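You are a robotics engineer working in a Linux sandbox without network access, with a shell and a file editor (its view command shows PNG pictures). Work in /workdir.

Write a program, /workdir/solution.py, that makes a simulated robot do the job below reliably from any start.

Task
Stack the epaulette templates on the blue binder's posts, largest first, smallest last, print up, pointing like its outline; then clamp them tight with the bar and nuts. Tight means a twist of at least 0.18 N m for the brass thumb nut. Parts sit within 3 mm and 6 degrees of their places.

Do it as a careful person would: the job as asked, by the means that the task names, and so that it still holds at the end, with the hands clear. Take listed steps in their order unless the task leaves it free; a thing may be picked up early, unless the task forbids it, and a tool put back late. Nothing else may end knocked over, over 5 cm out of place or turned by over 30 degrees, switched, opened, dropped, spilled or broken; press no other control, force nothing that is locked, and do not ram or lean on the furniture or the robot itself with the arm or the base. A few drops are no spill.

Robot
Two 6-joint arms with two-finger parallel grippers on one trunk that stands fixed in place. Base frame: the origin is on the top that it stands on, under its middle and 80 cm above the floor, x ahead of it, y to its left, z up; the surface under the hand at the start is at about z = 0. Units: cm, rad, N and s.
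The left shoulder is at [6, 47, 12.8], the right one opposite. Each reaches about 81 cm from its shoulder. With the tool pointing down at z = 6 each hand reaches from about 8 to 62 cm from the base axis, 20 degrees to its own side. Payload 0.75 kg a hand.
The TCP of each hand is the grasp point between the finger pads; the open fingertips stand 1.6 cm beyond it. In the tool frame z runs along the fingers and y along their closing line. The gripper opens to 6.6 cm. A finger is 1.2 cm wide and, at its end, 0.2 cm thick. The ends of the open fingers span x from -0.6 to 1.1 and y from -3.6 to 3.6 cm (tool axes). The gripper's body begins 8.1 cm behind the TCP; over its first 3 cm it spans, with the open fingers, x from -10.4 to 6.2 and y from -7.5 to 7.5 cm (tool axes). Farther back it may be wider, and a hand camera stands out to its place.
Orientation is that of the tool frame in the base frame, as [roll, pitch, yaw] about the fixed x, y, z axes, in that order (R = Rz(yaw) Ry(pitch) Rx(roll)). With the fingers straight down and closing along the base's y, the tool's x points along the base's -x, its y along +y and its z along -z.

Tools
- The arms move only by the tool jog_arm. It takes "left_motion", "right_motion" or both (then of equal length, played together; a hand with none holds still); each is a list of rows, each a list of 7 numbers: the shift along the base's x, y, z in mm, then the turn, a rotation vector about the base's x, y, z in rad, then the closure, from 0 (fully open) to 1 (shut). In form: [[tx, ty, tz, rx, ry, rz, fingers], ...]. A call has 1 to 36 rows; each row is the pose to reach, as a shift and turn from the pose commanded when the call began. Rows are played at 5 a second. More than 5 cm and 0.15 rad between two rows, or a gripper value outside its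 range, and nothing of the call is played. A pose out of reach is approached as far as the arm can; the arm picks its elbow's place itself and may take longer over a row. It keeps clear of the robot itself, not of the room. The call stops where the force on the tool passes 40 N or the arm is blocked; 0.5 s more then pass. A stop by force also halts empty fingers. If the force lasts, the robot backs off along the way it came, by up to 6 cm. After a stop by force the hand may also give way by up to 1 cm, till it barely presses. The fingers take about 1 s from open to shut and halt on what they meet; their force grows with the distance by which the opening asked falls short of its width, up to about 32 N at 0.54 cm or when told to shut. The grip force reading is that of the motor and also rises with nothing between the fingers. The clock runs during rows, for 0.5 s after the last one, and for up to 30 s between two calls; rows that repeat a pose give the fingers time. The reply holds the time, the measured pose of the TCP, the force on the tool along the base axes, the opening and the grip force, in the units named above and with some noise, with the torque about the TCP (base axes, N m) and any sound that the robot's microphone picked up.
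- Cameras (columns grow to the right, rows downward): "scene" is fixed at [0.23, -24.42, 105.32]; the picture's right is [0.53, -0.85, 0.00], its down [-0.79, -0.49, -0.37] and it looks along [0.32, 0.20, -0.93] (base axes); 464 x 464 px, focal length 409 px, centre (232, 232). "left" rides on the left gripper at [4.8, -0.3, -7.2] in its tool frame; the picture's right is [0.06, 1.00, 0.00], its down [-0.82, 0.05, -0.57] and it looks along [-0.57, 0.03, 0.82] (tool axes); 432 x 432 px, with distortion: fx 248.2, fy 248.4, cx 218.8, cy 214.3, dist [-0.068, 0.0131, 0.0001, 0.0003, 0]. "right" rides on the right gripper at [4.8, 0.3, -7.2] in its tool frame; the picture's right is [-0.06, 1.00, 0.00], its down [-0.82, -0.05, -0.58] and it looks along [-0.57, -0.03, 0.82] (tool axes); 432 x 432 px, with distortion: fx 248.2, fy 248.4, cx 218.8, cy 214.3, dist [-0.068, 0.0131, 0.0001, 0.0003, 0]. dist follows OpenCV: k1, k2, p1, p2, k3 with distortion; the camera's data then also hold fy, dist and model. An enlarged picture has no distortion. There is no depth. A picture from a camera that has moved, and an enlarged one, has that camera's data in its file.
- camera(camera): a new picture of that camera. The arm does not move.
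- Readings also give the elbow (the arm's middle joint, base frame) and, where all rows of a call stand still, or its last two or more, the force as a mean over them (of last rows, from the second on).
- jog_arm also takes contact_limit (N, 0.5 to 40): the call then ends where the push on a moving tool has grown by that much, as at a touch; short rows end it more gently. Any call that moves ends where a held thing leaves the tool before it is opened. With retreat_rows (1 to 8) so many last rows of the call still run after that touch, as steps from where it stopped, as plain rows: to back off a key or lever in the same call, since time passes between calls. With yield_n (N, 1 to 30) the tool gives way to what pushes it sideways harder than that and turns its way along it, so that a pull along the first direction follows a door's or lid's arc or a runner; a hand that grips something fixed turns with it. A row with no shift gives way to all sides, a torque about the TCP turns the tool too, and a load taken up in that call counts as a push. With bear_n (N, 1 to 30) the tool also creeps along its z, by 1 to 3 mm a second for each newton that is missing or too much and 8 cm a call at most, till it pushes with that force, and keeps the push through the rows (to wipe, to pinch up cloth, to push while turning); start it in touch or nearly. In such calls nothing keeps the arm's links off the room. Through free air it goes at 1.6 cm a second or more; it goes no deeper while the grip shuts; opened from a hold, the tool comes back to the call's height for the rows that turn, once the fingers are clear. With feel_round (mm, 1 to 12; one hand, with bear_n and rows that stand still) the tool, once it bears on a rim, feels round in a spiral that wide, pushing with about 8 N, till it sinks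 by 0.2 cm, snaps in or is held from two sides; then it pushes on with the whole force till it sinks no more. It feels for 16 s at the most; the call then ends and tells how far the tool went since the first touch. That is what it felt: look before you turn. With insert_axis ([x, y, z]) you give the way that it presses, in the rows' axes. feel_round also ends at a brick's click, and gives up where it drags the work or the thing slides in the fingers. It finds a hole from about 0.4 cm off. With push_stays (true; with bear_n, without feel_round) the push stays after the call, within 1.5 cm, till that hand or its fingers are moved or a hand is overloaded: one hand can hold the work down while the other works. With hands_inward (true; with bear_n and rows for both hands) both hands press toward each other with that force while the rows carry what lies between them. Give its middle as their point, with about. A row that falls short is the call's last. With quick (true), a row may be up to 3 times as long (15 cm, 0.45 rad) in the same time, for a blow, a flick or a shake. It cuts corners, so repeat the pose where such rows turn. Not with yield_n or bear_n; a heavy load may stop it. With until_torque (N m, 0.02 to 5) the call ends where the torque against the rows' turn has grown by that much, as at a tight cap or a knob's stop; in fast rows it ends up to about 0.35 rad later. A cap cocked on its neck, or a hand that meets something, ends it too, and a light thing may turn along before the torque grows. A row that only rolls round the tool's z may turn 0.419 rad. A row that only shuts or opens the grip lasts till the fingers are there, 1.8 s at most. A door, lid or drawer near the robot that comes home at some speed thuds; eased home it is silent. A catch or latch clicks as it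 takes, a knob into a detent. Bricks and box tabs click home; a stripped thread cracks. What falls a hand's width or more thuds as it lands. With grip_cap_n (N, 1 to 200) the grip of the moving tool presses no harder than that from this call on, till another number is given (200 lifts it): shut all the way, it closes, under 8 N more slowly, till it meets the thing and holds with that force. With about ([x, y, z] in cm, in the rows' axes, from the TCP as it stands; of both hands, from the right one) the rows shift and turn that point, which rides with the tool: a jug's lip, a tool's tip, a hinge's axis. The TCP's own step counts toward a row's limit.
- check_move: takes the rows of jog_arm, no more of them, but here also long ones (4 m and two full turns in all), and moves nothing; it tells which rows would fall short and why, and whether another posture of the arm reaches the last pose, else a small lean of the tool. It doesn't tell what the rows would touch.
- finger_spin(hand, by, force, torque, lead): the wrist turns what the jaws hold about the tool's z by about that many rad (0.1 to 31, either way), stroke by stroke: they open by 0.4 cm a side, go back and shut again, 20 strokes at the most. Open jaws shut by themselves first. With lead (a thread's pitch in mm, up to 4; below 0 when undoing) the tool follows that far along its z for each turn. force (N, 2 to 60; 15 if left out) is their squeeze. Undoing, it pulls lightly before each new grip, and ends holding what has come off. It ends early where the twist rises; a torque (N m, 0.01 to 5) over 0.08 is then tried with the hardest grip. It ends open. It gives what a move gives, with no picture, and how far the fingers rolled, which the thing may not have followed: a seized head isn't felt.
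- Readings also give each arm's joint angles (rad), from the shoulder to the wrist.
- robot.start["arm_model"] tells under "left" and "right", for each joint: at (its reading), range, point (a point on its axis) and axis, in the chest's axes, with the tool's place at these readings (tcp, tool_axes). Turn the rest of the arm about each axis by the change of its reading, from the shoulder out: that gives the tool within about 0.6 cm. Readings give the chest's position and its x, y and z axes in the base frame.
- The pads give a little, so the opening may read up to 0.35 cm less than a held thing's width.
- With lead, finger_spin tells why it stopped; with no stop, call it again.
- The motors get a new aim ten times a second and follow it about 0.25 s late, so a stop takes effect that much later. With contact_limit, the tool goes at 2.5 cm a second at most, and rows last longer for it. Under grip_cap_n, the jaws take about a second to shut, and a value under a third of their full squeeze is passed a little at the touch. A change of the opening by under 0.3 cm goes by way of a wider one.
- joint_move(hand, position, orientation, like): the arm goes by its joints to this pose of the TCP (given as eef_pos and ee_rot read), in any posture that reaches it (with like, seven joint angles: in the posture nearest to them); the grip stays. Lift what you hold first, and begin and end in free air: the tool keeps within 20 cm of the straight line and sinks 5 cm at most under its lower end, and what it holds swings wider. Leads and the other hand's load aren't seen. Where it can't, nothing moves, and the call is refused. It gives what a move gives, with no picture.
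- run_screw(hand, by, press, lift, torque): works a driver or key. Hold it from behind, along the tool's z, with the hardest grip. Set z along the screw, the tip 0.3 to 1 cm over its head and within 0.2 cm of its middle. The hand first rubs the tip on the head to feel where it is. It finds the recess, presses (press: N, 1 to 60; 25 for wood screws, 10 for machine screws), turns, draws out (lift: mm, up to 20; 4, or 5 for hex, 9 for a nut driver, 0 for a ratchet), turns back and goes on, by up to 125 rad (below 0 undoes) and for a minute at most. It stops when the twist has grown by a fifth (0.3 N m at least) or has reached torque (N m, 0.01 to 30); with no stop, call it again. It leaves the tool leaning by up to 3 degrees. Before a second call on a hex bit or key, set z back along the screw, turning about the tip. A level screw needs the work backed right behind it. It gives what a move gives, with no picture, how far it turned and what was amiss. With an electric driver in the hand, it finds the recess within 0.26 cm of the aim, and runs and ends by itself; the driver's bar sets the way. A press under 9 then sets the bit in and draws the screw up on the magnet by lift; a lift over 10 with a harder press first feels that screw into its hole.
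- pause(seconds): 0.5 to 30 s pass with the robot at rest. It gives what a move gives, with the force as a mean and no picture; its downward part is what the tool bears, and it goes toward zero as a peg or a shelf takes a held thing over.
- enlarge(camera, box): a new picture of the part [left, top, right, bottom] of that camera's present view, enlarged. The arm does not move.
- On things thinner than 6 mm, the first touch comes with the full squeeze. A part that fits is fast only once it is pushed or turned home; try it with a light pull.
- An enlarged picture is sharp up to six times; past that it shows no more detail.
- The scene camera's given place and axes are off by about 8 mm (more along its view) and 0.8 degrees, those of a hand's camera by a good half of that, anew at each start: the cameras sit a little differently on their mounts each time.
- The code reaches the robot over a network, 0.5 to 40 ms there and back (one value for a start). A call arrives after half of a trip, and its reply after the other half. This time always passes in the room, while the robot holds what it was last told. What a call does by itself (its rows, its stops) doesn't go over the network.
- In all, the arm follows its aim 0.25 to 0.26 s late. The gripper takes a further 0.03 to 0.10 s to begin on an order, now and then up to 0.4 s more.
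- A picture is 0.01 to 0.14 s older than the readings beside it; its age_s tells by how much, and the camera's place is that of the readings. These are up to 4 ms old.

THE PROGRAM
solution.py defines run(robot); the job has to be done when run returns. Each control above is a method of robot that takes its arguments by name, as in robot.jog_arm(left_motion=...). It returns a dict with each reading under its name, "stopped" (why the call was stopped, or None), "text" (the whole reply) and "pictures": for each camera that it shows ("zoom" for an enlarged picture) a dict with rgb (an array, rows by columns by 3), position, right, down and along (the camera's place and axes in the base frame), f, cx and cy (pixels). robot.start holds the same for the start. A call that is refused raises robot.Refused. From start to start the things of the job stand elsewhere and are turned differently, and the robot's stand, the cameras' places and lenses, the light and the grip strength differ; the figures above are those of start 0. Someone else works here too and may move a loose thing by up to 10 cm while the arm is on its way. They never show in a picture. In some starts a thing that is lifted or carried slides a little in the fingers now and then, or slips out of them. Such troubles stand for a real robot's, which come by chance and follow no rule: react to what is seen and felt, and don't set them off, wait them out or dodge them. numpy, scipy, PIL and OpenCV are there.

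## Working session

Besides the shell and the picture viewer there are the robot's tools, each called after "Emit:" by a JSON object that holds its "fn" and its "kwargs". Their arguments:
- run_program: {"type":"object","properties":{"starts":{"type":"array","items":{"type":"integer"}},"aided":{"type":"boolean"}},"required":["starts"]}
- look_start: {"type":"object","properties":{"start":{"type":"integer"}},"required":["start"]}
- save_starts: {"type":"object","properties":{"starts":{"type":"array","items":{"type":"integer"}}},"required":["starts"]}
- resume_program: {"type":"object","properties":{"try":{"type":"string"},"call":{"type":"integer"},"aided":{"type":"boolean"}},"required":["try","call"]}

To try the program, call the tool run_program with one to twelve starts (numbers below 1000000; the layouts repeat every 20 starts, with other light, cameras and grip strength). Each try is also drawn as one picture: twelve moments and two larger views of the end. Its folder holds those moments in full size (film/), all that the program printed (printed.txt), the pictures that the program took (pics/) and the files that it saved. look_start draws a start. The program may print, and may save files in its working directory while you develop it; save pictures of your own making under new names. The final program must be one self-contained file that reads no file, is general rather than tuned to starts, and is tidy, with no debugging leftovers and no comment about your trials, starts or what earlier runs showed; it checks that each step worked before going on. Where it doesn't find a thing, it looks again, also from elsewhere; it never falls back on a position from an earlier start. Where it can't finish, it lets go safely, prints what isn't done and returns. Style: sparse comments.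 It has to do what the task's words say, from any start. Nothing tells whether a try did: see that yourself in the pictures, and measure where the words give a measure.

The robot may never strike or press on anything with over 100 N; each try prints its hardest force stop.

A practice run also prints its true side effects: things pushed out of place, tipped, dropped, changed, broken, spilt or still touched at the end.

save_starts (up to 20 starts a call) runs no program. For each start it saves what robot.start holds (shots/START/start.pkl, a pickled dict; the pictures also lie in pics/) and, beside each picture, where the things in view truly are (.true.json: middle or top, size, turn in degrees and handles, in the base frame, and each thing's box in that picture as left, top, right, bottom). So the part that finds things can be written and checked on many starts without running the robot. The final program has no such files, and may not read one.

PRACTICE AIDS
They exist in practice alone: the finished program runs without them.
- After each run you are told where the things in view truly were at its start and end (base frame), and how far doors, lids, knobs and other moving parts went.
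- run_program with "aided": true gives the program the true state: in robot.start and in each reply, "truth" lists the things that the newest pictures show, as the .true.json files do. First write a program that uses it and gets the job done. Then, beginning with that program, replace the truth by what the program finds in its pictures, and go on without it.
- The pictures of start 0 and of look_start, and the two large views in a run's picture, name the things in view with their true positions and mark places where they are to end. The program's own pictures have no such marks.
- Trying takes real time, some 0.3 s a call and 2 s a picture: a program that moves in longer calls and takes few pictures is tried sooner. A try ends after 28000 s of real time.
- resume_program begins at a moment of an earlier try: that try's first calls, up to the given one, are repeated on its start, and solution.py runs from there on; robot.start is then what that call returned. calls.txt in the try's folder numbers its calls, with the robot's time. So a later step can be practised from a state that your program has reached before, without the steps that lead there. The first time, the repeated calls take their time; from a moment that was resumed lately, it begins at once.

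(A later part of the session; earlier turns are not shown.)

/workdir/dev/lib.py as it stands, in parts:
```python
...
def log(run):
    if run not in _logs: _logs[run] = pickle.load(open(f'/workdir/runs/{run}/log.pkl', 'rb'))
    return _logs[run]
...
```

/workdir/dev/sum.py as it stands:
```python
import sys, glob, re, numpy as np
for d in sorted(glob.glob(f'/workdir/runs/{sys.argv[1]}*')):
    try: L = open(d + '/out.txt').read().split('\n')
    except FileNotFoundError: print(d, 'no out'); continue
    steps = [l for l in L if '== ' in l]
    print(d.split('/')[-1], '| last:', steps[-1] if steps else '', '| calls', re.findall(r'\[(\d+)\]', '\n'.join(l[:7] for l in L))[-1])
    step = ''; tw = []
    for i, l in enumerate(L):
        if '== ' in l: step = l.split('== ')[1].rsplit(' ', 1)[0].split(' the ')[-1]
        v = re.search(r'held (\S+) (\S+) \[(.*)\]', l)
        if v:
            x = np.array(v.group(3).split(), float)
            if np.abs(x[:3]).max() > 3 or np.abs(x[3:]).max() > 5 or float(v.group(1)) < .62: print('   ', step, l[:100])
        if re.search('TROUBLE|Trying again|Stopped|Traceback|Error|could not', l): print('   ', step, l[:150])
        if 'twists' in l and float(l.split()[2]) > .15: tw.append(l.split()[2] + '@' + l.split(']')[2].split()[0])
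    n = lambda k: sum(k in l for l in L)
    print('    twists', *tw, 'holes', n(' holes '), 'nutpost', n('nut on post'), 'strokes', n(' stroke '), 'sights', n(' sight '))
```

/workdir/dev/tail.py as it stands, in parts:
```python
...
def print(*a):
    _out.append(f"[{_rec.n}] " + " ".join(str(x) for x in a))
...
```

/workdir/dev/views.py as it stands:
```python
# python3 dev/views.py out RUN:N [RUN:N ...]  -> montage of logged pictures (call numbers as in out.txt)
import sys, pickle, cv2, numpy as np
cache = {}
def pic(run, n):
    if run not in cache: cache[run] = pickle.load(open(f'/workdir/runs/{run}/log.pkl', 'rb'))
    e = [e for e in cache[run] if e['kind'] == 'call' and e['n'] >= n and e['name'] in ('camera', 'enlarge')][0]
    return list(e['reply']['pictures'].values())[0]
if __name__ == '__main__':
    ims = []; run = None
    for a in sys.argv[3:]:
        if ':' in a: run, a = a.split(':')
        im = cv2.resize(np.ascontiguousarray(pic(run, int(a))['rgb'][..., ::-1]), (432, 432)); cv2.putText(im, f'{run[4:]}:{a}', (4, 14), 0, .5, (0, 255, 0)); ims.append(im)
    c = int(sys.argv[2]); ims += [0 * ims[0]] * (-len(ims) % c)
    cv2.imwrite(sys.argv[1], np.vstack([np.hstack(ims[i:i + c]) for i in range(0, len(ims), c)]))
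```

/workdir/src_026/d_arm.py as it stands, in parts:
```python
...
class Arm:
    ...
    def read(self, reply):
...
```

Emit:
{"fn": "run_program", "kwargs": {"starts": [80,81,82,85,87,89,96,98,99], "aided": true}}

```text
start 80: the program ran to its end; ended at 749 s after 560 calls; force stops 0; side effects: none; picture: runs/027_start80/film.png
truly, at the start (base frame, cm): epaulette template middle [26.5, 35.8, 1.9], turned -90.0 degrees; epaulette template middle [18.5, -7.8, 1.9], turned -90.0 degrees; epaulette template middle [34.5, -7.8, 1.9], turned -90.0 degrees; epaulette template middle [18.5, 35.8, 1.9], turned -90.0 degrees; epaulette template middle [34.5, 35.8, 1.9], turned -90.0 degrees; epaulette template middle [26.5, -7.8, 1.9], turned -90.0 degrees; clamp bar middle [19.0, 14.0, 2.1], turned -90.0 degrees; brass thumb nut middle [45.3, 23.6, 0.7], turned -75.0 degrees; brass thumb nut middle [20.5, 2.4, 1.6], turned -94.0 degrees; cuff tab pattern middle [48.5, -37.9, 0.1], turned 90.0 degrees; waist tab pattern middle [49.5, -37.2, 0.3], turned 90.0 degrees; pocket facing pattern middle [49.2, -37.1, 0.2], turned 90.0 degrees; foil wrapped pen middle [55.9, -46.2, 0.5], turned 172.0 degrees; amber ballpoint pen middle [55.6, -47.2, 0.4], turned 173.0 degrees; blank pattern card middle [26.2, -36.5, 0.1], turned 90.0 degrees; pocket flap pattern middle [51.0, -32.9, 0.4], turned 90.0 degrees
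truly, at the end (base frame, cm): epaulette template middle [29.5, 14.0, 2.3], turned -89.0 degrees; epaulette template middle [29.5, 14.1, 2.7], turned -90.0 degrees; epaulette template middle [29.5, 14.1, 3.1], turned -90.0 degrees; epaulette template middle [29.4, 14.1, 3.5], turned -90.0 degrees; epaulette template middle [29.4, 14.0, 3.9], turned -90.0 degrees; epaulette template middle [29.4, 14.1, 4.2], turned -90.0 degrees; clamp bar middle [29.5, 14.1, 4.8], turned -90.0 degrees; brass thumb nut middle [29.5, 11.0, 6.7], turned -155.0 degrees; brass thumb nut middle [29.5, 17.0, 6.7], turned -148.0 degrees; rubber stamp middle [38.0, 51.0, 3.9], turned 115.0 degrees; iron pattern weight middle [26.5, 54.5, 2.4], turned 90.0 degrees; iron pattern weight middle [19.0, 50.0, 2.4], turned 90.0 degrees; pen pot middle [20.0, 64.0, 4.9], turned 90.0 degrees; ink pad middle [37.0, 62.5, 0.8], turned 90.0 degrees; blank pattern card middle [26.2, -36.5, 0.1], turned 90.0 degrees; eraser middle [50.0, 50.0, 0.6], turned 140.0 degrees

start 81: the program ran to its end; ended at 1299 s after 727 calls; force stops 0; side effects: binder nut1 on the floor; picture: runs/027_start81/film.png
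truly, at the start (base frame, cm): epaulette template middle [31.5, 25.8, 1.9], turned -90.0 degrees; epaulette template middle [23.5, -17.8, 1.9], turned -90.0 degrees; epaulette template middle [39.5, -17.8, 1.9], turned -90.0 degrees; epaulette template middle [23.5, 25.8, 1.9], turned -90.0 degrees; epaulette template middle [39.5, 25.8, 1.9], turned -90.0 degrees; epaulette template middle [31.5, -17.8, 1.9], turned -90.0 degrees; clamp bar middle [24.0, 4.0, 2.1], turned -90.0 degrees; brass thumb nut middle [52.6, 11.5, 0.7], turned -157.0 degrees; brass thumb nut middle [20.2, -8.3, 1.6], turned -89.0 degrees; template binder middle [34.5, 4.0, 3.9], turned -90.0 degrees; template board middle [31.5, 4.0, 0.9], turned -90.0 degrees; iron pattern weight middle [24.0, 40.0, 2.4], turned 90.0 degrees; rubber stamp middle [43.0, 41.0, 3.9], turned 115.0 degrees; iron pattern weight middle [31.5, 44.5, 2.4], turned 90.0 degrees; tape measure middle [57.4, -29.7, 0.8], its own corners [[62.9, -55.5, 1.2], [50.6, 6.6, 1.6], [50.6, 6.5, 0.0], [62.8, -54.4, 0.0]], 50% lying open; pencil middle [60.0, 28.0, 0.4], turned 158.0 degrees
truly, at the end (base frame, cm): epaulette template middle [34.6, 4.1, 2.3], turned -90.0 degrees; epaulette template middle [34.6, 4.0, 2.7], turned -90.0 degrees; epaulette template middle [34.5, 4.0, 3.1], turned -90.0 degrees; epaulette template middle [34.5, 4.1, 3.5], turned -90.0 degrees; epaulette template middle [34.5, 4.1, 3.9], turned -90.0 degrees; epaulette template middle [34.5, 4.0, 4.2], turned -90.0 degrees; clamp bar middle [34.6, 4.0, 4.8], turned -90.0 degrees; brass thumb nut middle [34.5, 7.1, 6.7], turned 54.0 degrees; pen pot middle [25.0, 54.0, 4.9], turned 90.0 degrees; iron pattern weight middle [31.5, 44.5, 2.4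], turned 90.0 degrees; blank pattern card middle [31.2, -46.5, 0.1], turned 90.0 degrees; iron pattern weight middle [24.0, 40.0, 2.4], turned 90.0 degrees; rubber stamp middle [43.0, 41.0, 3.9], turned 115.0 degrees; ink pad middle [42.0, 52.5, 0.8], turned 90.0 degrees; cuff tab pattern middle [53.5, -47.9, 0.1], turned 90.0 degrees; waist tab pattern middle [54.5, -47.2, 0.3], turned 90.0 degrees

start 82: the program ran to its end; ended at 790 s after 551 calls; force stops 0; side effects: pencil was pushed out of place; picture: runs/027_start82/film.png
truly, at the start (base frame, cm): epaulette template middle [31.5, 30.8, 1.9], turned -90.0 degrees; epaulette template middle [23.5, -12.8, 1.9], turned -90.0 degrees; epaulette template middle [39.5, -12.8, 1.9], turned -90.0 degrees; epaulette template middle [23.5, 30.8, 1.9], turned -90.0 degrees; epaulette template middle [39.5, 30.8, 1.9], turned -90.0 degrees; epaulette template middle [31.5, -12.8, 1.9], turned -90.0 degrees; clamp bar middle [24.0, 9.0, 2.1], turned -90.0 degrees; brass thumb nut middle [48.9, 31.3, 0.7], turned 29.0 degrees; brass thumb nut middle [30.5, 19.9, 1.6], turned 88.0 degrees; template binder middle [34.5, 9.0, 3.9], turned -90.0 degrees; template board middle [31.5, 9.0, 0.9], turned -90.0 degrees; rubber stamp middle [43.0, 46.0, 3.9], turned 115.0 degrees; iron pattern weight middle [31.5, 49.5, 2.4], turned 90.0 degrees; iron pattern weight middle [24.0, 45.0, 2.4], turned 90.0 degrees; eraser middle [55.0, 45.0, 0.6], turned 140.0 degrees; ink pad middle [42.0, 57.5, 0.8], turned 90.0 degrees
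truly, at the end (base frame, cm): epaulette template middle [34.5, 9.2, 2.3], turned -90.0 degrees; epaulette template middle [34.4, 9.1, 2.7], turned -90.0 degrees; epaulette template middle [34.5, 9.1, 3.1], turned -90.0 degrees; epaulette template middle [34.5, 9.1, 3.5], turned -90.0 degrees; epaulette template middle [34.6, 9.2, 3.9], turned -90.0 degrees; epaulette template middle [34.5, 9.1, 4.2], turned -90.0 degrees; clamp bar middle [34.4, 9.2, 4.8], turned -90.0 degrees; brass thumb nut middle [34.5, 12.1, 6.7], turned -46.0 degrees; brass thumb nut middle [34.5, 6.1, 6.7], turned 32.0 degrees; pen pot middle [25.0, 59.0, 4.9], turned 90.0 degrees; iron pattern weight middle [31.5, 49.5, 2.4], turned 90.0 degrees; iron pattern weight middle [24.0, 45.0, 2.4], turned 90.0 degrees; blank pattern card middle [31.2, -41.5, 0.1], turned 90.0 degrees; rubber stamp middle [43.0, 46.0, 3.9], turned 115.0 degrees; ink pad middle [42.0, 57.5, 0.8], turned 90.0 degrees; cuff tab pattern middle [53.5, -42.9, 0.1], turned 90.0 degrees

start 85: the program ran to its end; ended at 876 s after 586 calls; force stops 0; side effects: none; picture: runs/027_start85/film.png
truly, at the start (base frame, cm): epaulette template middle [31.5, 30.8, 1.9], turned -90.0 degrees; epaulette template middle [23.5, -12.8, 1.9], turned -90.0 degrees; epaulette template middle [39.5, -12.8, 1.9], turned -90.0 degrees; epaulette template middle [23.5, 30.8, 1.9], turned -90.0 degrees; epaulette template middle [39.5, 30.8, 1.9], turned -90.0 degrees; epaulette template middle [31.5, -12.8, 1.9], turned -90.0 degrees; clamp bar middle [24.0, 9.0, 2.1], turned -90.0 degrees; brass thumb nut middle [37.4, 22.0, 1.6], turned 12.0 degrees; brass thumb nut middle [26.6, -0.1, 1.6], turned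 -31.0 degrees; template binder middle [34.5, 9.0, 3.9], turned -90.0 degrees; template board middle [31.5, 9.0, 0.9], turned -90.0 degrees; iron pattern weight middle [24.0, 45.0, 2.4], turned 90.0 degrees; rubber stamp middle [43.0, 46.0, 3.9], turned 115.0 degrees; iron pattern weight middle [31.5, 49.5, 2.4], turned 90.0 degrees; tape measure middle [57.4, -24.7, 0.8], its own corners [[62.9, -50.5, 1.2], [50.6, 11.6, 1.6], [50.6, 11.5, 0.0], [62.8, -49.4, 0.0]], 50% lying open; pencil middle [60.0, 33.0, 0.4], turned 158.0 degrees
truly, at the end (base frame, cm): epaulette template middle [34.6, 9.1, 2.3], turned -89.0 degrees; epaulette template middle [34.6, 9.1, 2.7], turned -89.0 degrees; epaulette template middle [34.5, 9.0, 3.1], turned -90.0 degrees; epaulette template middle [34.5, 9.1, 3.5], turned -90.0 degrees; epaulette template middle [34.6, 9.1, 3.9], turned -91.0 degrees; epaulette template middle [34.6, 9.0, 4.2], turned -90.0 degrees; clamp bar middle [34.5, 9.1, 4.8], turned -90.0 degrees; brass thumb nut middle [34.6, 12.0, 6.7], turned 82.0 degrees; brass thumb nut middle [34.5, 6.0, 6.7], turned 25.0 degrees; pen pot middle [25.0, 59.0, 4.9], turned 90.0 degrees; iron pattern weight middle [31.5, 49.5, 2.4], turned 90.0 degrees; iron pattern weight middle [24.0, 45.0, 2.4], turned 90.0 degrees; rubber stamp middle [43.0, 46.0, 3.9], turned 115.0 degrees; blank pattern card middle [31.2, -41.5, 0.1], turned 90.0 degrees; ink pad middle [42.0, 57.5, 0.8], turned 90.0 degrees; cuff tab pattern middle [53.5, -42.9, 0.1], turned 90.0 degrees

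start 87: the program ran to its end; ended at 746 s after 536 calls; force stops 0; side effects: none; picture: runs/027_start87/film.png
truly, at the start (base frame, cm): epaulette template middle [31.5, 30.8, 1.9], turned -90.0 degrees; epaulette template middle [23.5, -12.8, 1.9], turned -90.0 degrees; epaulette template middle [39.5, -12.8, 1.9], turned -90.0 degrees; epaulette template middle [23.5, 30.8, 1.9], turned -90.0 degrees; epaulette template middle [39.5, 30.8, 1.9], turned -90.0 degrees; epaulette template middle [31.5, -12.8, 1.9], turned -90.0 degrees; clamp bar middle [24.0, 9.0, 2.1], turned -90.0 degrees; brass thumb nut middle [51.7, 18.7, 0.7], turned -120.0 degrees; brass thumb nut middle [25.6, 17.8, 1.6], turned -160.0 degrees; blank pattern card middle [31.2, -41.5, 0.1], turned 90.0 degrees; cuff tab pattern middle [53.5, -42.9, 0.1], turned 90.0 degrees; waist tab pattern middle [54.5, -42.2, 0.3], turned 90.0 degrees; pocket facing pattern middle [54.2, -42.1, 0.2], turned 90.0 degrees; rubber stamp middle [43.0, 46.0, 3.9], turned 115.0 degrees; pocket flap pattern middle [56.0, -37.9, 0.4], turned 90.0 degrees; iron pattern weight middle [31.5, 49.5, 2.4], turned 90.0 degrees
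truly, at the end (base frame, cm): epaulette template middle [34.5, 8.9, 2.3], turned -90.0 degrees; epaulette template middle [34.5, 8.9, 2.7], turned -90.0 degrees; epaulette template middle [34.5, 9.0, 3.1], turned -90.0 degrees; epaulette template middle [34.5, 9.0, 3.5], turned -90.0 degrees; epaulette template middle [34.6, 8.9, 3.9], turned -90.0 degrees; epaulette template middle [34.6, 9.0, 4.2], turned -90.0 degrees; clamp bar middle [34.5, 9.0, 4.8], turned -91.0 degrees; brass thumb nut middle [34.5, 11.9, 6.7], turned 162.0 degrees; brass thumb nut middle [34.5, 5.9, 6.7], turned -41.0 degrees; pen pot middle [25.0, 59.0, 4.9], turned 90.0 degrees; iron pattern weight middle [31.5, 49.5, 2.4], turned 90.0 degrees; iron pattern weight middle [24.0, 45.0, 2.4], turned 90.0 degrees; rubber stamp middle [43.0, 46.0, 3.9], turned 115.0 degrees; blank pattern card middle [31.2, -41.5, 0.1], turned 90.0 degrees; ink pad middle [42.0, 57.5, 0.8], turned 90.0 degrees; cuff tab pattern middle [53.5, -42.9, 0.1], turned 90.0 degrees

start 89: the program ran to its end; ended at 789 s after 545 calls; force stops 0; side effects: none; picture: runs/027_start89/film.png
truly, at the start (base frame, cm): epaulette template middle [26.5, 35.8, 1.9], turned -90.0 degrees; epaulette template middle [18.5, -7.8, 1.9], turned -90.0 degrees; epaulette template middle [34.5, -7.8, 1.9], turned -90.0 degrees; epaulette template middle [18.5, 35.8, 1.9], turned -90.0 degrees; epaulette template middle [34.5, 35.8, 1.9], turned -90.0 degrees; epaulette template middle [26.5, -7.8, 1.9], turned -90.0 degrees; clamp bar middle [19.0, 14.0, 2.1], turned -90.0 degrees; brass thumb nut middle [36.4, 1.8, 1.6], turned -44.0 degrees; brass thumb nut middle [21.2, 3.1, 1.6], turned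 -54.0 degrees; cuff tab pattern middle [48.5, -37.9, 0.1], turned 90.0 degrees; waist tab pattern middle [49.5, -37.2, 0.3], turned 90.0 degrees; pocket facing pattern middle [49.2, -37.1, 0.2], turned 90.0 degrees; foil wrapped pen middle [55.9, -46.2, 0.5], turned 172.0 degrees; amber ballpoint pen middle [55.6, -47.2, 0.4], turned 173.0 degrees; blank pattern card middle [26.2, -36.5, 0.1], turned 90.0 degrees; pocket flap pattern middle [51.0, -32.9, 0.4], turned 90.0 degrees
truly, at the end (base frame, cm): epaulette template middle [29.5, 14.0, 2.3], turned -90.0 degrees; epaulette template middle [29.6, 14.0, 2.7], turned -90.0 degrees; epaulette template middle [29.5, 14.1, 3.1], turned -91.0 degrees; epaulette template middle [29.5, 14.1, 3.5], turned -91.0 degrees; epaulette template middle [29.6, 14.1, 3.9], turned -90.0 degrees; epaulette template middle [29.5, 14.0, 4.2], turned -90.0 degrees; clamp bar middle [29.5, 14.0, 4.8], turned -90.0 degrees; brass thumb nut middle [29.5, 17.0, 6.7], turned -41.0 degrees; brass thumb nut middle [29.5, 11.0, 6.7], turned 110.0 degrees; rubber stamp middle [38.0, 51.0, 3.9], turned 115.0 degrees; iron pattern weight middle [26.5, 54.5, 2.4], turned 90.0 degrees; iron pattern weight middle [19.0, 50.0, 2.4], turned 90.0 degrees; ink pad middle [37.0, 62.5, 0.8], turned 90.0 degrees; blank pattern card middle [26.2, -36.5, 0.1], turned 90.0 degrees; eraser middle [50.0, 50.0, 0.6], turned 140.0 degrees; pattern ticket middle [51.0, 61.0, 0.1], turned 81.0 degrees

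start 96: the program ran to its end; ended at 1389 s after 807 calls; force stops 0; side effects: none; picture: runs/027_start96/film.png
truly, at the start (base frame, cm): epaulette template middle [31.5, 30.8, 1.9], turned -90.0 degrees; epaulette template middle [23.5, -12.8, 1.9], turned -90.0 degrees; epaulette template middle [39.5, -12.8, 1.9], turned -90.0 degrees; epaulette template middle [23.5, 30.8, 1.9], turned -90.0 degrees; epaulette template middle [39.5, 30.8, 1.9], turned -90.0 degrees; epaulette template middle [31.5, -12.8, 1.9], turned -90.0 degrees; clamp bar middle [24.0, 9.0, 2.1], turned -90.0 degrees; brass thumb nut middle [44.8, 32.2, 0.7], turned -161.0 degrees; brass thumb nut middle [41.8, 15.5, 1.6], turned 100.0 degrees; template binder middle [34.5, 9.0, 3.9], turned -90.0 degrees; template board middle [31.5, 9.0, 0.9], turned -90.0 degrees; rubber stamp middle [43.0, 46.0, 3.9], turned 115.0 degrees; iron pattern weight middle [24.0, 45.0, 2.4], turned 90.0 degrees; iron pattern weight middle [31.5, 49.5, 2.4], turned 90.0 degrees; pen pot middle [25.0, 59.0, 4.9], turned 90.0 degrees; ink pad middle [42.0, 57.5, 0.8], turned 90.0 degrees
truly, at the end (base frame, cm): epaulette template middle [34.5, 9.0, 2.3], turned -90.0 degrees; epaulette template middle [34.5, 9.1, 2.7], turned -90.0 degrees; epaulette template middle [34.5, 9.0, 3.1], turned -90.0 degrees; epaulette template middle [34.6, 9.1, 3.5], turned -90.0 degrees; epaulette template middle [34.5, 9.1, 3.9], turned -90.0 degrees; epaulette template middle [34.5, 9.0, 4.2], turned -90.0 degrees; clamp bar middle [34.6, 9.0, 4.8], turned -90.0 degrees; brass thumb nut middle [34.6, 12.0, 6.7], turned 101.0 degrees; brass thumb nut middle [29.0, 5.9, 2.3], turned 180.0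 degrees; pen pot middle [25.0, 59.0, 4.9], turned 90.0 degrees; iron pattern weight middle [31.5, 49.5, 2.4], turned 90.0 degrees; iron pattern weight middle [24.0, 45.0, 2.4], turned 90.0 degrees; rubber stamp middle [43.0, 46.0, 3.9], turned 115.0 degrees; blank pattern card middle [31.3, -41.5, 0.1], turned 90.0 degrees; ink pad middle [42.0, 57.5, 0.8], turned 90.0 degrees; eraser middle [55.0, 45.0, 0.6], turned 140.0 degrees

start 98: the program ran to its end; ended at 998 s after 658 calls; force stops 0; side effects: none; picture: runs/027_start98/film.png
truly, at the start (base frame, cm): epaulette template middle [31.5, 30.8, 1.9], turned -90.0 degrees; epaulette template middle [23.5, -12.8, 1.9], turned -90.0 degrees; epaulette template middle [39.5, -12.8, 1.9], turned -90.0 degrees; epaulette template middle [23.5, 30.8, 1.9], turned -90.0 degrees; epaulette template middle [39.5, 30.8, 1.9], turned -90.0 degrees; epaulette template middle [31.5, -12.8, 1.9], turned -90.0 degrees; clamp bar middle [24.0, 9.0, 2.1], turned -90.0 degrees; brass thumb nut middle [44.0, 16.4, 1.2], turned 118.0 degrees; brass thumb nut middle [25.6, -1.4, 1.6], turned -135.0 degrees; template binder middle [34.5, 9.0, 3.9], turned -90.0 degrees; template board middle [31.5, 9.0, 0.9], turned -90.0 degrees; iron pattern weight middle [24.0, 45.0, 2.4], turned 90.0 degrees; rubber stamp middle [43.0, 46.0, 3.9], turned 115.0 degrees; iron pattern weight middle [31.5, 49.5, 2.4], turned 90.0 degrees; pen pot middle [25.0, 59.0, 4.9], turned 90.0 degrees; eraser middle [55.0, 45.0, 0.6], turned 140.0 degrees
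truly, at the end (base frame, cm): epaulette template middle [34.5, 9.1, 2.3], turned -90.0 degrees; epaulette template middle [34.5, 9.0, 2.7], turned -90.0 degrees; epaulette template middle [34.5, 9.1, 3.1], turned -91.0 degrees; epaulette template middle [34.5, 9.1, 3.5], turned -90.0 degrees; epaulette template middle [34.6, 9.0, 3.9], turned -89.0 degrees; epaulette template middle [34.5, 9.1, 4.2], turned -90.0 degrees; clamp bar middle [34.5, 9.0, 4.8], turned -90.0 degrees; brass thumb nut middle [34.5, 6.0, 6.7], turned 129.0 degrees; brass thumb nut middle [34.5, 12.0, 6.7], turned -28.0 degrees; pen pot middle [25.0, 59.0, 4.9], turned 90.0 degrees; iron pattern weight middle [31.5, 49.5, 2.4], turned 90.0 degrees; iron pattern weight middle [24.0, 45.0, 2.4], turned 90.0 degrees; rubber stamp middle [43.0, 46.0, 3.9], turned 115.0 degrees; blank pattern card middle [31.3, -41.5, 0.1], turned 90.0 degrees; ink pad middle [42.0, 57.5, 0.8], turned 90.0 degrees; cuff tab pattern middle [53.5, -42.9, 0.1], turned 90.0 degrees

start 99: the program ran to its end; ended at 683 s after 422 calls; force stops 0; side effects: binder nut0 on the floor; binder nut1 on the floor; picture: runs/027_start99/film.png
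truly, at the start (base frame, cm): epaulette template middle [31.5, 30.8, 1.9], turned -90.0 degrees; epaulette template middle [23.5, -12.8, 1.9], turned -90.0 degrees; epaulette template middle [39.5, -12.8, 1.9], turned -90.0 degrees; epaulette template middle [23.5, 30.8, 1.9], turned -90.0 degrees; epaulette template middle [39.5, 30.8, 1.9], turned -90.0 degrees; epaulette template middle [31.5, -12.8, 1.9], turned -90.0 degrees; clamp bar middle [24.0, 9.0, 2.1], turned -90.0 degrees; brass thumb nut middle [50.1, 22.2, 0.7], turned -104.0 degrees; brass thumb nut middle [21.5, -1.0, 1.6], turned 124.0 degrees; template binder middle [34.5, 9.0, 3.9], turned -90.0 degrees; template board middle [31.5, 9.0, 0.9], turned -90.0 degrees; rubber stamp middle [43.0, 46.0, 3.9], turned 115.0 degrees; iron pattern weight middle [24.0, 45.0, 2.4], turned 90.0 degrees; iron pattern weight middle [31.5, 49.5, 2.4], turned 90.0 degrees; pen pot middle [25.0, 59.0, 4.9], turned 90.0 degrees; eraser middle [55.0, 45.0, 0.6], turned 140.0 degrees
truly, at the end (base frame, cm): epaulette template middle [34.5, 8.9, 2.3], turned -90.0 degrees; epaulette template middle [34.4, 8.9, 2.7], turned -90.0 degrees; epaulette template middle [34.6, 8.9, 3.1], turned -90.0 degrees; epaulette template middle [34.5, 8.9, 3.5], turned -90.0 degrees; epaulette template middle [34.5, 8.9, 3.9], turned -90.0 degrees; epaulette template middle [34.5, 8.9, 4.2], turned -90.0 degrees; clamp bar middle [34.4, 9.0, 4.8], turned -90.0 degrees; brass thumb nut middle [-19.8, -2.8, -78.6], turned 149.0 degrees; pen pot middle [25.0, 59.0, 4.9], turned 90.0 degrees; iron pattern weight middle [31.5, 49.5, 2.4], turned 90.0 degrees; iron pattern weight middle [24.0, 45.0, 2.4], turned 90.0 degrees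; rubber stamp middle [43.0, 46.0, 3.9], turned 115.0 degrees; blank pattern card middle [31.2, -41.5, 0.1], turned 90.0 degrees; ink pad middle [42.0, 57.5, 0.8], turned 90.0 degrees; cuff tab pattern middle [53.5, -42.9, 0.1], turned 90.0 degrees; waist tab pattern middle [54.5, -42.2, 0.3], turned 90.0 degrees
```

```bash
cd /workdir && python3 dev/sum.py 027 | grep -v "dropped on purpose" | cut -c1-170; for s in 81 82 99; do echo; echo "=== $s"; sed -n '/put on the first/,$p' runs/027_start$s/out.txt | grep -v "trim\|gap\|noted\|  held\|  width\|three views 0.00" | cut -c1-150; done
```

```text
027_start80 | last: [557] == check that the first nut is still tight 744.2 | calls 557
    template L [175]   held 1.00 0.97 [-0.8 -0.1  1.   0.5 -7.9  0.4] label 0.94
    twists holes 29 nutpost 4 strokes 0 sights 14
027_start81 | last: [422] == put on the second nut 580.5 | calls 722
    second nut [722] Stopped: the thumb nut was not found. Not done: put on the second nut, tighten the first nut, tighten the second nut, check that the first nut i
    twists holes 33 nutpost 3 strokes 0 sights 14
027_start82 | last: [547] == check that the first nut is still tight 781.1 | calls 547
    first nut [307] Trying again: the left arm was stopped in row 5 (left hand): the held thing left the tool; the commanded pose is now the measured one.
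    twists holes 28 nutpost 6 strokes 0 sights 14
027_start85 | last: [583] == check that the first nut is still tight 871.8 | calls 583
    template M [182] Trying again: the left arm was stopped in row 2 (left hand): the held thing left the tool; the commanded pose is now the measured one.
    first nut [320] Trying again: the nut is not where it was.
    second nut [546] Trying again: the left arm was stopped in row 2 (left hand): the held thing left the tool; the commanded pose is now the measured one.
    twists holes 28 nutpost 2 strokes 0 sights 18
027_start87 | last: [533] == check that the first nut is still tight 740.5 | calls 533
    first nut [423]   held 0.98 0.78 [ 0.3 -0.2 -1.5  1.6  8.3 -0. ]
    twists holes 33 nutpost 2 strokes 0 sights 14
027_start89 | last: [542] == check that the first nut is still tight 784.3 | calls 542
    twists holes 28 nutpost 2 strokes 0 sights 14
027_start96 | last: [424] == put on the second nut 591.2 | calls 804
    first nut [382] Trying again: the nut is not where it was.
    second nut [507] Trying again: the nut is out of reach.
    second nut [521] Trying again: the nut is out of reach.
    second nut [549] Trying again: the nut is out of reach.
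    second nut [576] Trying again: the nut is out of reach.
    second nut [611] Trying again: the nut is out of reach.
    second nut [639] Trying again: the nut is out of reach.
    second nut [667] Trying again: the nut is out of reach.
    second nut [695] Trying again: the nut is out of reach.
    second nut [730] Trying again: the nut is out of reach.
    second nut [804] Stopped: the thumb nut was not found. Not done: put on the second nut, tighten the first nut, tighten the second nut, check that the first nut i
    twists holes 29 nutpost 2 strokes 0 sights 14
027_start98 | last: [655] == check that the first nut is still tight 992.5 | calls 655
    first nut [421] Trying again: the left arm was short of its aim.
    second nut [614] Trying again: the left arm was short of its aim.
    twists holes 41 nutpost 3 strokes 0 sights 14
027_start99 | last: [265] == put on the first nut 336.1 | calls 418
    first nut [418] Stopped: the thumb nut was not found. Not done: put on the first nut, put on the second nut, tighten the first nut, tighten the second nut, chec
    twists holes 31 nutpost 0 strokes 0 sights 14

=== 81
[285] == put on the first nut 361.8
[295]   nut 0.95 1.00 [20.44 -7.93  2.3 ] 0
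[296]   plan right 0.55 0.55 True
[298]   near 1.00 1.00 [ 0.1 -0.4 -0.2 -0.   0.   0. ]
[302]   at grasp [-0.1 -0.4 -0.9 -1.5 -0.   0.2] [-0.6 -2.3  0.2]
[308] DROP at [43.69 -9.87  5.41]
[308] Trying again: dropped on purpose.
[323]   three views 0.49 [36.22 10.21  1.4 ] [37.02 10.61  1.48] 90
[327]   nut 1.00 1.00 [52.82 12.09  1.4 ] 0
[328]   plan left 0.55 0.55 True
[332]   near 1.00 1.00 [-0.8  0.5 -0.2  0.  -0.   0. ]
[336]   at grasp [-1.1  1.3 -0.9 -1.8  1.1 -0.6] [-2.  -0.6  0. ]
[342] DROP at [20.94 -0.34  6.15]
[342] Trying again: dropped on purpose.
[357]   three views 0.74 [21.5  -0.17  1.85] [21.94 -0.87  2.28] 91
[359]   plan right 0.42 -1.16 False
[363]   far and near 0.82 [-0.14  0.06 -0.25] [-0.72  0.69  0.07] [-0.73  0.68 -0.01]
[367]   at grasp [-0.3 -1.9 -1.9 -1.5 -0.5 -0.1] [-0.8 -2.8 -0.5]
[369]   laying [29.82 -7.15  1.87] 12 -0.85
[373]   laid [-0.3  0.1  0.4  0.4  0.1  0.3] [-0.3 -0.1  0.5]
[378]   nut 0.95 1.00 [29.72 -7.41  2.29] 0
[380]   plan left 0.15 0.15 True
[383]   near 0.92 1.00 [ 0.1 -0.6 -0.1 -0.  -0.   0. ]
[388]   at grasp [-0.4  1.4 -3.6 -0.2 -0.1 -0. ] [-0.8  1.8  0.1]
[401]   nut on post [ 0.13 -0.03 -0.03]
[411]   nut on post [ 0.13 -0.25 -0.02]
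[419]   nut on post [-0.04  0.12 -0.85]
[422]     on post 0.88 1.00 [0.01 0.08 0.18]
[422]   capped [0.01 0.08 0.78]
[422] == put on the second nut 580.5
[444]   three views 0.78 [ 46.83 -10.17   1.85] [47.53 -9.15  1.38] 92
[446]   plan right -0.75 0.85 False
[449]   far and near 0.93 [ 0.04 -0.23  0.18] [-0.09 -1.    0.01] [-0.08 -1.   -0.03]
[453]   at grasp [-0.1  0.2 -1.6 -2.8 -0.1 -0.9] [0.4 0.  1.3]
[455]   laying [29.82 -7.15  1.86] 11 0.66
[459]   laid [ 0.9 -0.1 -0.5  0.  -0.   0. ] [-0.5  0.1  0.2]
[464]   nut 0.92 1.00 [29.84 -7.12  2.29] 0
[465]   plan right 0.55 0.55 True
[468]   near 1.00 1.00 [-0.5 -0.3 -0.2 -0.   0.   0. ]
[470]   at grasp [ 0.3  0.9  0.4 -0.5  0.1  0. ] [ 0.2 -1.1  1.6]
[476] DROP at [25.09 -6.73  3.96]
[476] Trying again: dropped on purpose.
[519]   three views 0.52 [19.83 -8.    1.85] [20.34 -8.1   3.49] 93
[544]   nut 0.95 1.00 [29.89 -7.15  2.29] 0
[545]   plan right 0.55 0.55 True
[548]   near 1.00 1.00 [ 1.1 -0.  -0.2  0.  -0.   0. ]
[552]   at grasp [ 0.6 -0.4  0.2 -0.5 -0.2  0.4] [-1.  -0.8  0.7]
[558] DROP at [23.83 19.19  6.56]
[558] Trying again: dropped on purpose.
[596]   three views 0.49 [19.83 -8.    1.85] [20.32 -5.61  3.31] 93
[686]   three views 0.45 [ 47.83 -15.33   1.85] [ 46.19 -15.57   5.79] 88
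[699]   three views 0.47 [19.83 -8.    1.85] [20.31 -7.21  3.34] 91
[722] Stopped: the thumb nut was not found. Not done: put on the second nut, tighten the first nut, tighten the second nut, check that the first nut i

=== 82
[259] == put on the first nut 327.1
[269]   nut 1.00 1.00 [30.43 19.77  2.29] 0
[270]   plan left 0.55 0.55 True
[273]   near 1.00 1.00 [-0.8  0.2 -0.2  0.  -0.   0. ]
[277]   at grasp [ 0.2 -0.4 -1.1  0.4  1.2 -1.1] [1.  0.6 0.2]
[284] DROP at [17.66 -6.98  5.77]
[284] Trying again: dropped on purpose.
[295]   nut 0.80 1.00 [48.99 31.04  1.4 ] 0
[296]   plan left 0.55 0.55 True
[300]   near 0.97 1.00 [-1.8 -0.  -0.2 -0.   0.   0. ]
[303]   at grasp [0.  0.7 0.  0.1 1.1 0.5] [ 0.2 -0.2  0.4]
[307] Trying again: the left arm was stopped in row 5 (left hand): the held thing left the tool; the commanded pose is now the measured one.
[319]   nut 1.00 1.00 [58.13 35.36  1.4 ] 0
[320]   plan left 0.0 0.0 True
[322]   near 0.98 1.00 [-0.1  1.3 -0.2  0.  -0.   0. ]
[325]   at grasp [ 0.6  0.1 -1.2  0.5  1.3 -0.2] [-2.  -0.6 -0.2]
[338]   nut on post [ 0.08 -0.03  0.1 ]
[348]   nut on post [ 0.22 -0.36 -0.03]
[357]   nut on post [ 0.03  0.14 -0.87]
[360]     on post 0.91 1.00 [ 0.01  0.08 -0.21]
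[360]   capped [0.01 0.08 0.39]
[360] == put on the second nut 469.6
[368]   three views 0.80 [18.   -8.    1.85] [17.82 -8.08  1.17] 90
[370]   plan right 0.42 -1.15 False
[373]   far and near 0.77 [-0.04 -0.09  0.13] [ 0.54  0.84 -0.02] [ 0.54  0.84 -0.  ]
[376]   at grasp [-0.2 -0.5  1.8 -0.6  0.5 -0.3] [ 0.2  0.3 14.9]
[378]   laying [29.27 -2.66  1.94] 18 -0.85
[383]   laid [-0.5  0.6  0.8 -0.1  0.5  0.1] [-1.7 -0.5  4. ]
[388]   nut 0.81 1.00 [29.54 -2.62  2.3 ] 0
[389]   plan right 0.55 0.55 True
[392]   near 1.00 1.00 [ 1.1 -2.5 -0.1 -0.  -0.   0. ]
[396]   at grasp [ 0.1 -0.3 -0.7  0.4  1.8  0.8] [-1.4 -1.1  0.8]
[403] DROP at [31.94 -5.66  4.78]
[403] Trying again: dropped on purpose.
[428]   three views 0.72 [31.   -5.17  1.85] [31.05 -5.56  2.17] 90
[430]   plan right -0.75 0.82 False
[434]   far and near 0.89 [ 0.02 -0.1   0.1 ] [ 0.97 -0.24 -0.06] [ 0.97 -0.24  0.01]
[438]   at grasp [-0.2  0.2 -0.4  1.6  0.  -1.3] [0.  0.  0.4]
[440]   laying [29.27 -2.66  1.87] 12 0.66
[444]   laid [ 0.2 -0.8  0.4  0.2 -0.  -0. ] [0.5 1.3 1. ]
[450]   nut 0.75 1.00 [29.27 -2.4   2.3 ] 0
[451]   plan right 0.55 0.55 True
[454]   near 1.00 1.00 [ 0.9 -2.2 -0.1 -0.  -0.   0. ]
[458]   at grasp [ 0.   0.8 -0.9  0.4  1.6  0.8] [-0.1 -0.1  0.9]
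[465] DROP at [34.57 -2.14  5.87]
[465] Trying again: dropped on purpose.
[481]   three views 0.80 [34.   -1.    1.85] [34.15 -1.41  2.15] 90
[483]   plan right -0.75 0.83 False
[486]   far and near 0.86 [ 0.02 -0.19  0.18] [ 0.57 -0.82 -0.02] [ 0.55 -0.83 -0.01]
[490]   at grasp [ 0.4  0.1 -0.7  0.   0.3  0.2] [-1.  -1.7  0.5]
[492]   laying [29.27 -2.66  1.85] 10 0.66
[497]   laid [-0.3 -0.1 -0.7  0.1  0.3 -0.1] [ 0.2  0.6 -0.7]
[503]   nut 0.83 1.00 [29.21 -2.36  2.3 ] 0
[505]   plan left 0.0 0.0 True
[508]   near 0.88 1.00 [-0.4 -0.7  0.  -0.   0.   0. ]
[511]   at grasp [-0.2 -0.4 -1.1  0.5  1.   0.1] [ 0.  -0.7  0.2]
[524]   nut on post [ 0.09 -0.07 -0.09]
[534]   nut on post [ 0.01 -0.14 -0.11]
[544]   nut on post [ 0.01  0.15 -0.96]
[547]     on post 0.92 1.00 [-0.16  0.08  0.14]
[547]   capped [-0.16  0.08  0.74]
[547] == tighten the first nut 781.1
[547] == tighten the second nut 781.1
[547] == check that the first nut is still tight 781.1

=== 99
[265] == put on the first nut 336.1
[275]   nut 0.89 1.00 [21.37 -1.01  1.4 ] 0
[276]   plan right 0.55 0.55 True
[280]   near 1.00 1.00 [-0.8  2.6  8.7 -0.   0.   0. ]
[283]   at grasp [ 0.2 -0.1  0.2  0.1 -1.  -0.2] [ 0.2 -0.1  0.6]
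[290] DROP at [19.64 10.92  6.41]
[290] Trying again: dropped on purpose.
[308]   nut 1.00 1.00 [49.81 22.46  1.4 ] 0
[309]   plan left 0.55 0.55 True
[311]   near 1.00 1.00 [-0.3 -0.1 -0.2 -0.   0.   0. ]
[315]   at grasp [-0.1 -0.1  2.1  0.1 -0.   0.2] [-1.7  0.9  0.2]
[322] DROP at [19.14 17.74  4.96]
[322] Trying again: dropped on purpose.
[418] Stopped: the thumb nut was not found. Not done: put on the first nut, put on the second nut, tighten the first nut, tighten the second nut, chec
```

```bash
cd /workdir && python3 - <<'E'
exec(open('dev/lib.py').read())
last={}
for e in log('027_start82'):
    if e['kind']!='call' or not 295<=e['n']<=345: continue
    r=e['reply']; tr=r.get('truth'); tr=tr['things'] if isinstance(tr,dict) and 'things' in tr else tr
    if isinstance(tr,dict): tr=sum(tr.values(),[])
    s=[(t['name'],t['centre'],t.get('yaw')) for t in tr or [] if t['name']=='pencil' or ('nut' in t['name'] and t['centre'][0]>40)]
    if e['n']<330: print(e['n'],e['name'],r.get('t'),r.get('left_eef_pos'),r.get('left_width'),r.get('stopped') and 'STOP',s)
    elif s: print(e['n'],s)
E
python3 dev/views.py /tmp/v.png 3 027_start82:295 319 322
```

```text
295 camera None None None None [('brass thumb nut', [48.9, 31.3, 0.7], 29.0), ('pencil', [60.0, 33.0, 0.4], 158.0)]
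296 check_move None None None None []
297 jog_arm 393.6 [54.22, 19.78, 11.17] 4.2 None []
298 jog_arm 395.1 [48.62, 30.19, 11.67] 4.2 None []
299 jog_arm 396.8 [48.38, 30.4, 4.07] 4.2 None []
300 camera None None None None [('brass thumb nut', [48.9, 31.3, 0.7], 29.0), ('pencil', [60.0, 33.0, 0.4], 158.0)]
301 jog_arm 398.2 [48.35, 30.36, 2.21] 4.2 None []
302 jog_arm 399.5 [48.42, 30.28, 1.9] 4.2 None []
303 jog_arm 400.8 [48.35, 30.33, 2.02] 4.2 None []
304 jog_arm 401.9 [48.27, 30.41, 1.97] 2.64 None []
305 check_move None None None None []
306 jog_arm 403.4 [48.02, 30.33, 10.92] 2.64 None []
307 jog_arm 404.8 [46.56, 26.9, 11.09] 0.0 STOP []
308 jog_arm 406.1 [46.59, 26.94, 11.1] 0.0 None []
309 jog_arm 406.9 [46.69, 26.86, 11.57] 0.0 None []
310 jog_arm 411.8 [29.61, 52.11, 25.58] 0.0 None []
311 enlarge None None None None [('brass thumb nut', [58.2, 35.5, 0.7], -12.0)]
312 enlarge None None None None [('brass thumb nut', [58.2, 35.5, 0.7], -12.0)]
313 enlarge None None None None [('brass thumb nut', [58.2, 35.5, 0.7], -12.0)]
314 enlarge None None None None [('brass thumb nut', [58.2, 35.5, 0.7], -12.0)]
315 enlarge None None None None [('brass thumb nut', [58.2, 35.5, 0.7], -12.0)]
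316 enlarge None None None None [('brass thumb nut', [58.2, 35.5, 0.7], -12.0)]
317 joint_move 418.6 [29.59, 52.15, 25.9] 0.0 None []
318 jog_arm 424.3 [56.33, 32.95, 9.39] 6.6 None []
319 camera None None None None [('brass thumb nut', [58.2, 35.5, 0.7], -12.0), ('pencil', [63.7, 34.0, 0.4], 134.0)]
320 check_move None None None None []
321 jog_arm 426.7 [58.18, 35.16, 4.28] 4.2 None []
322 camera None None None None [('brass thumb nut', [58.2, 35.5, 0.7], -12.0), ('pencil', [63.7, 34.0, 0.4], 134.0)]
323 jog_arm 428.0 [58.33, 35.18, 2.83] 4.2 None []
324 jog_arm 429.3 [57.99, 35.21, 2.39] 4.2 None []
325 jog_arm 430.6 [58.14, 35.25, 2.03] 4.2 None []
326 jog_arm 431.9 [58.14, 35.25, 2.02] 2.63 None []
327 jog_arm 433.1 [57.96, 35.3, 4.69] 2.63 None []
328 jog_arm 434.2 [57.98, 35.27, 11.24] 2.63 None []
329 jog_arm 437.1 [34.06, 11.4, 11.22] 2.63 None []
```

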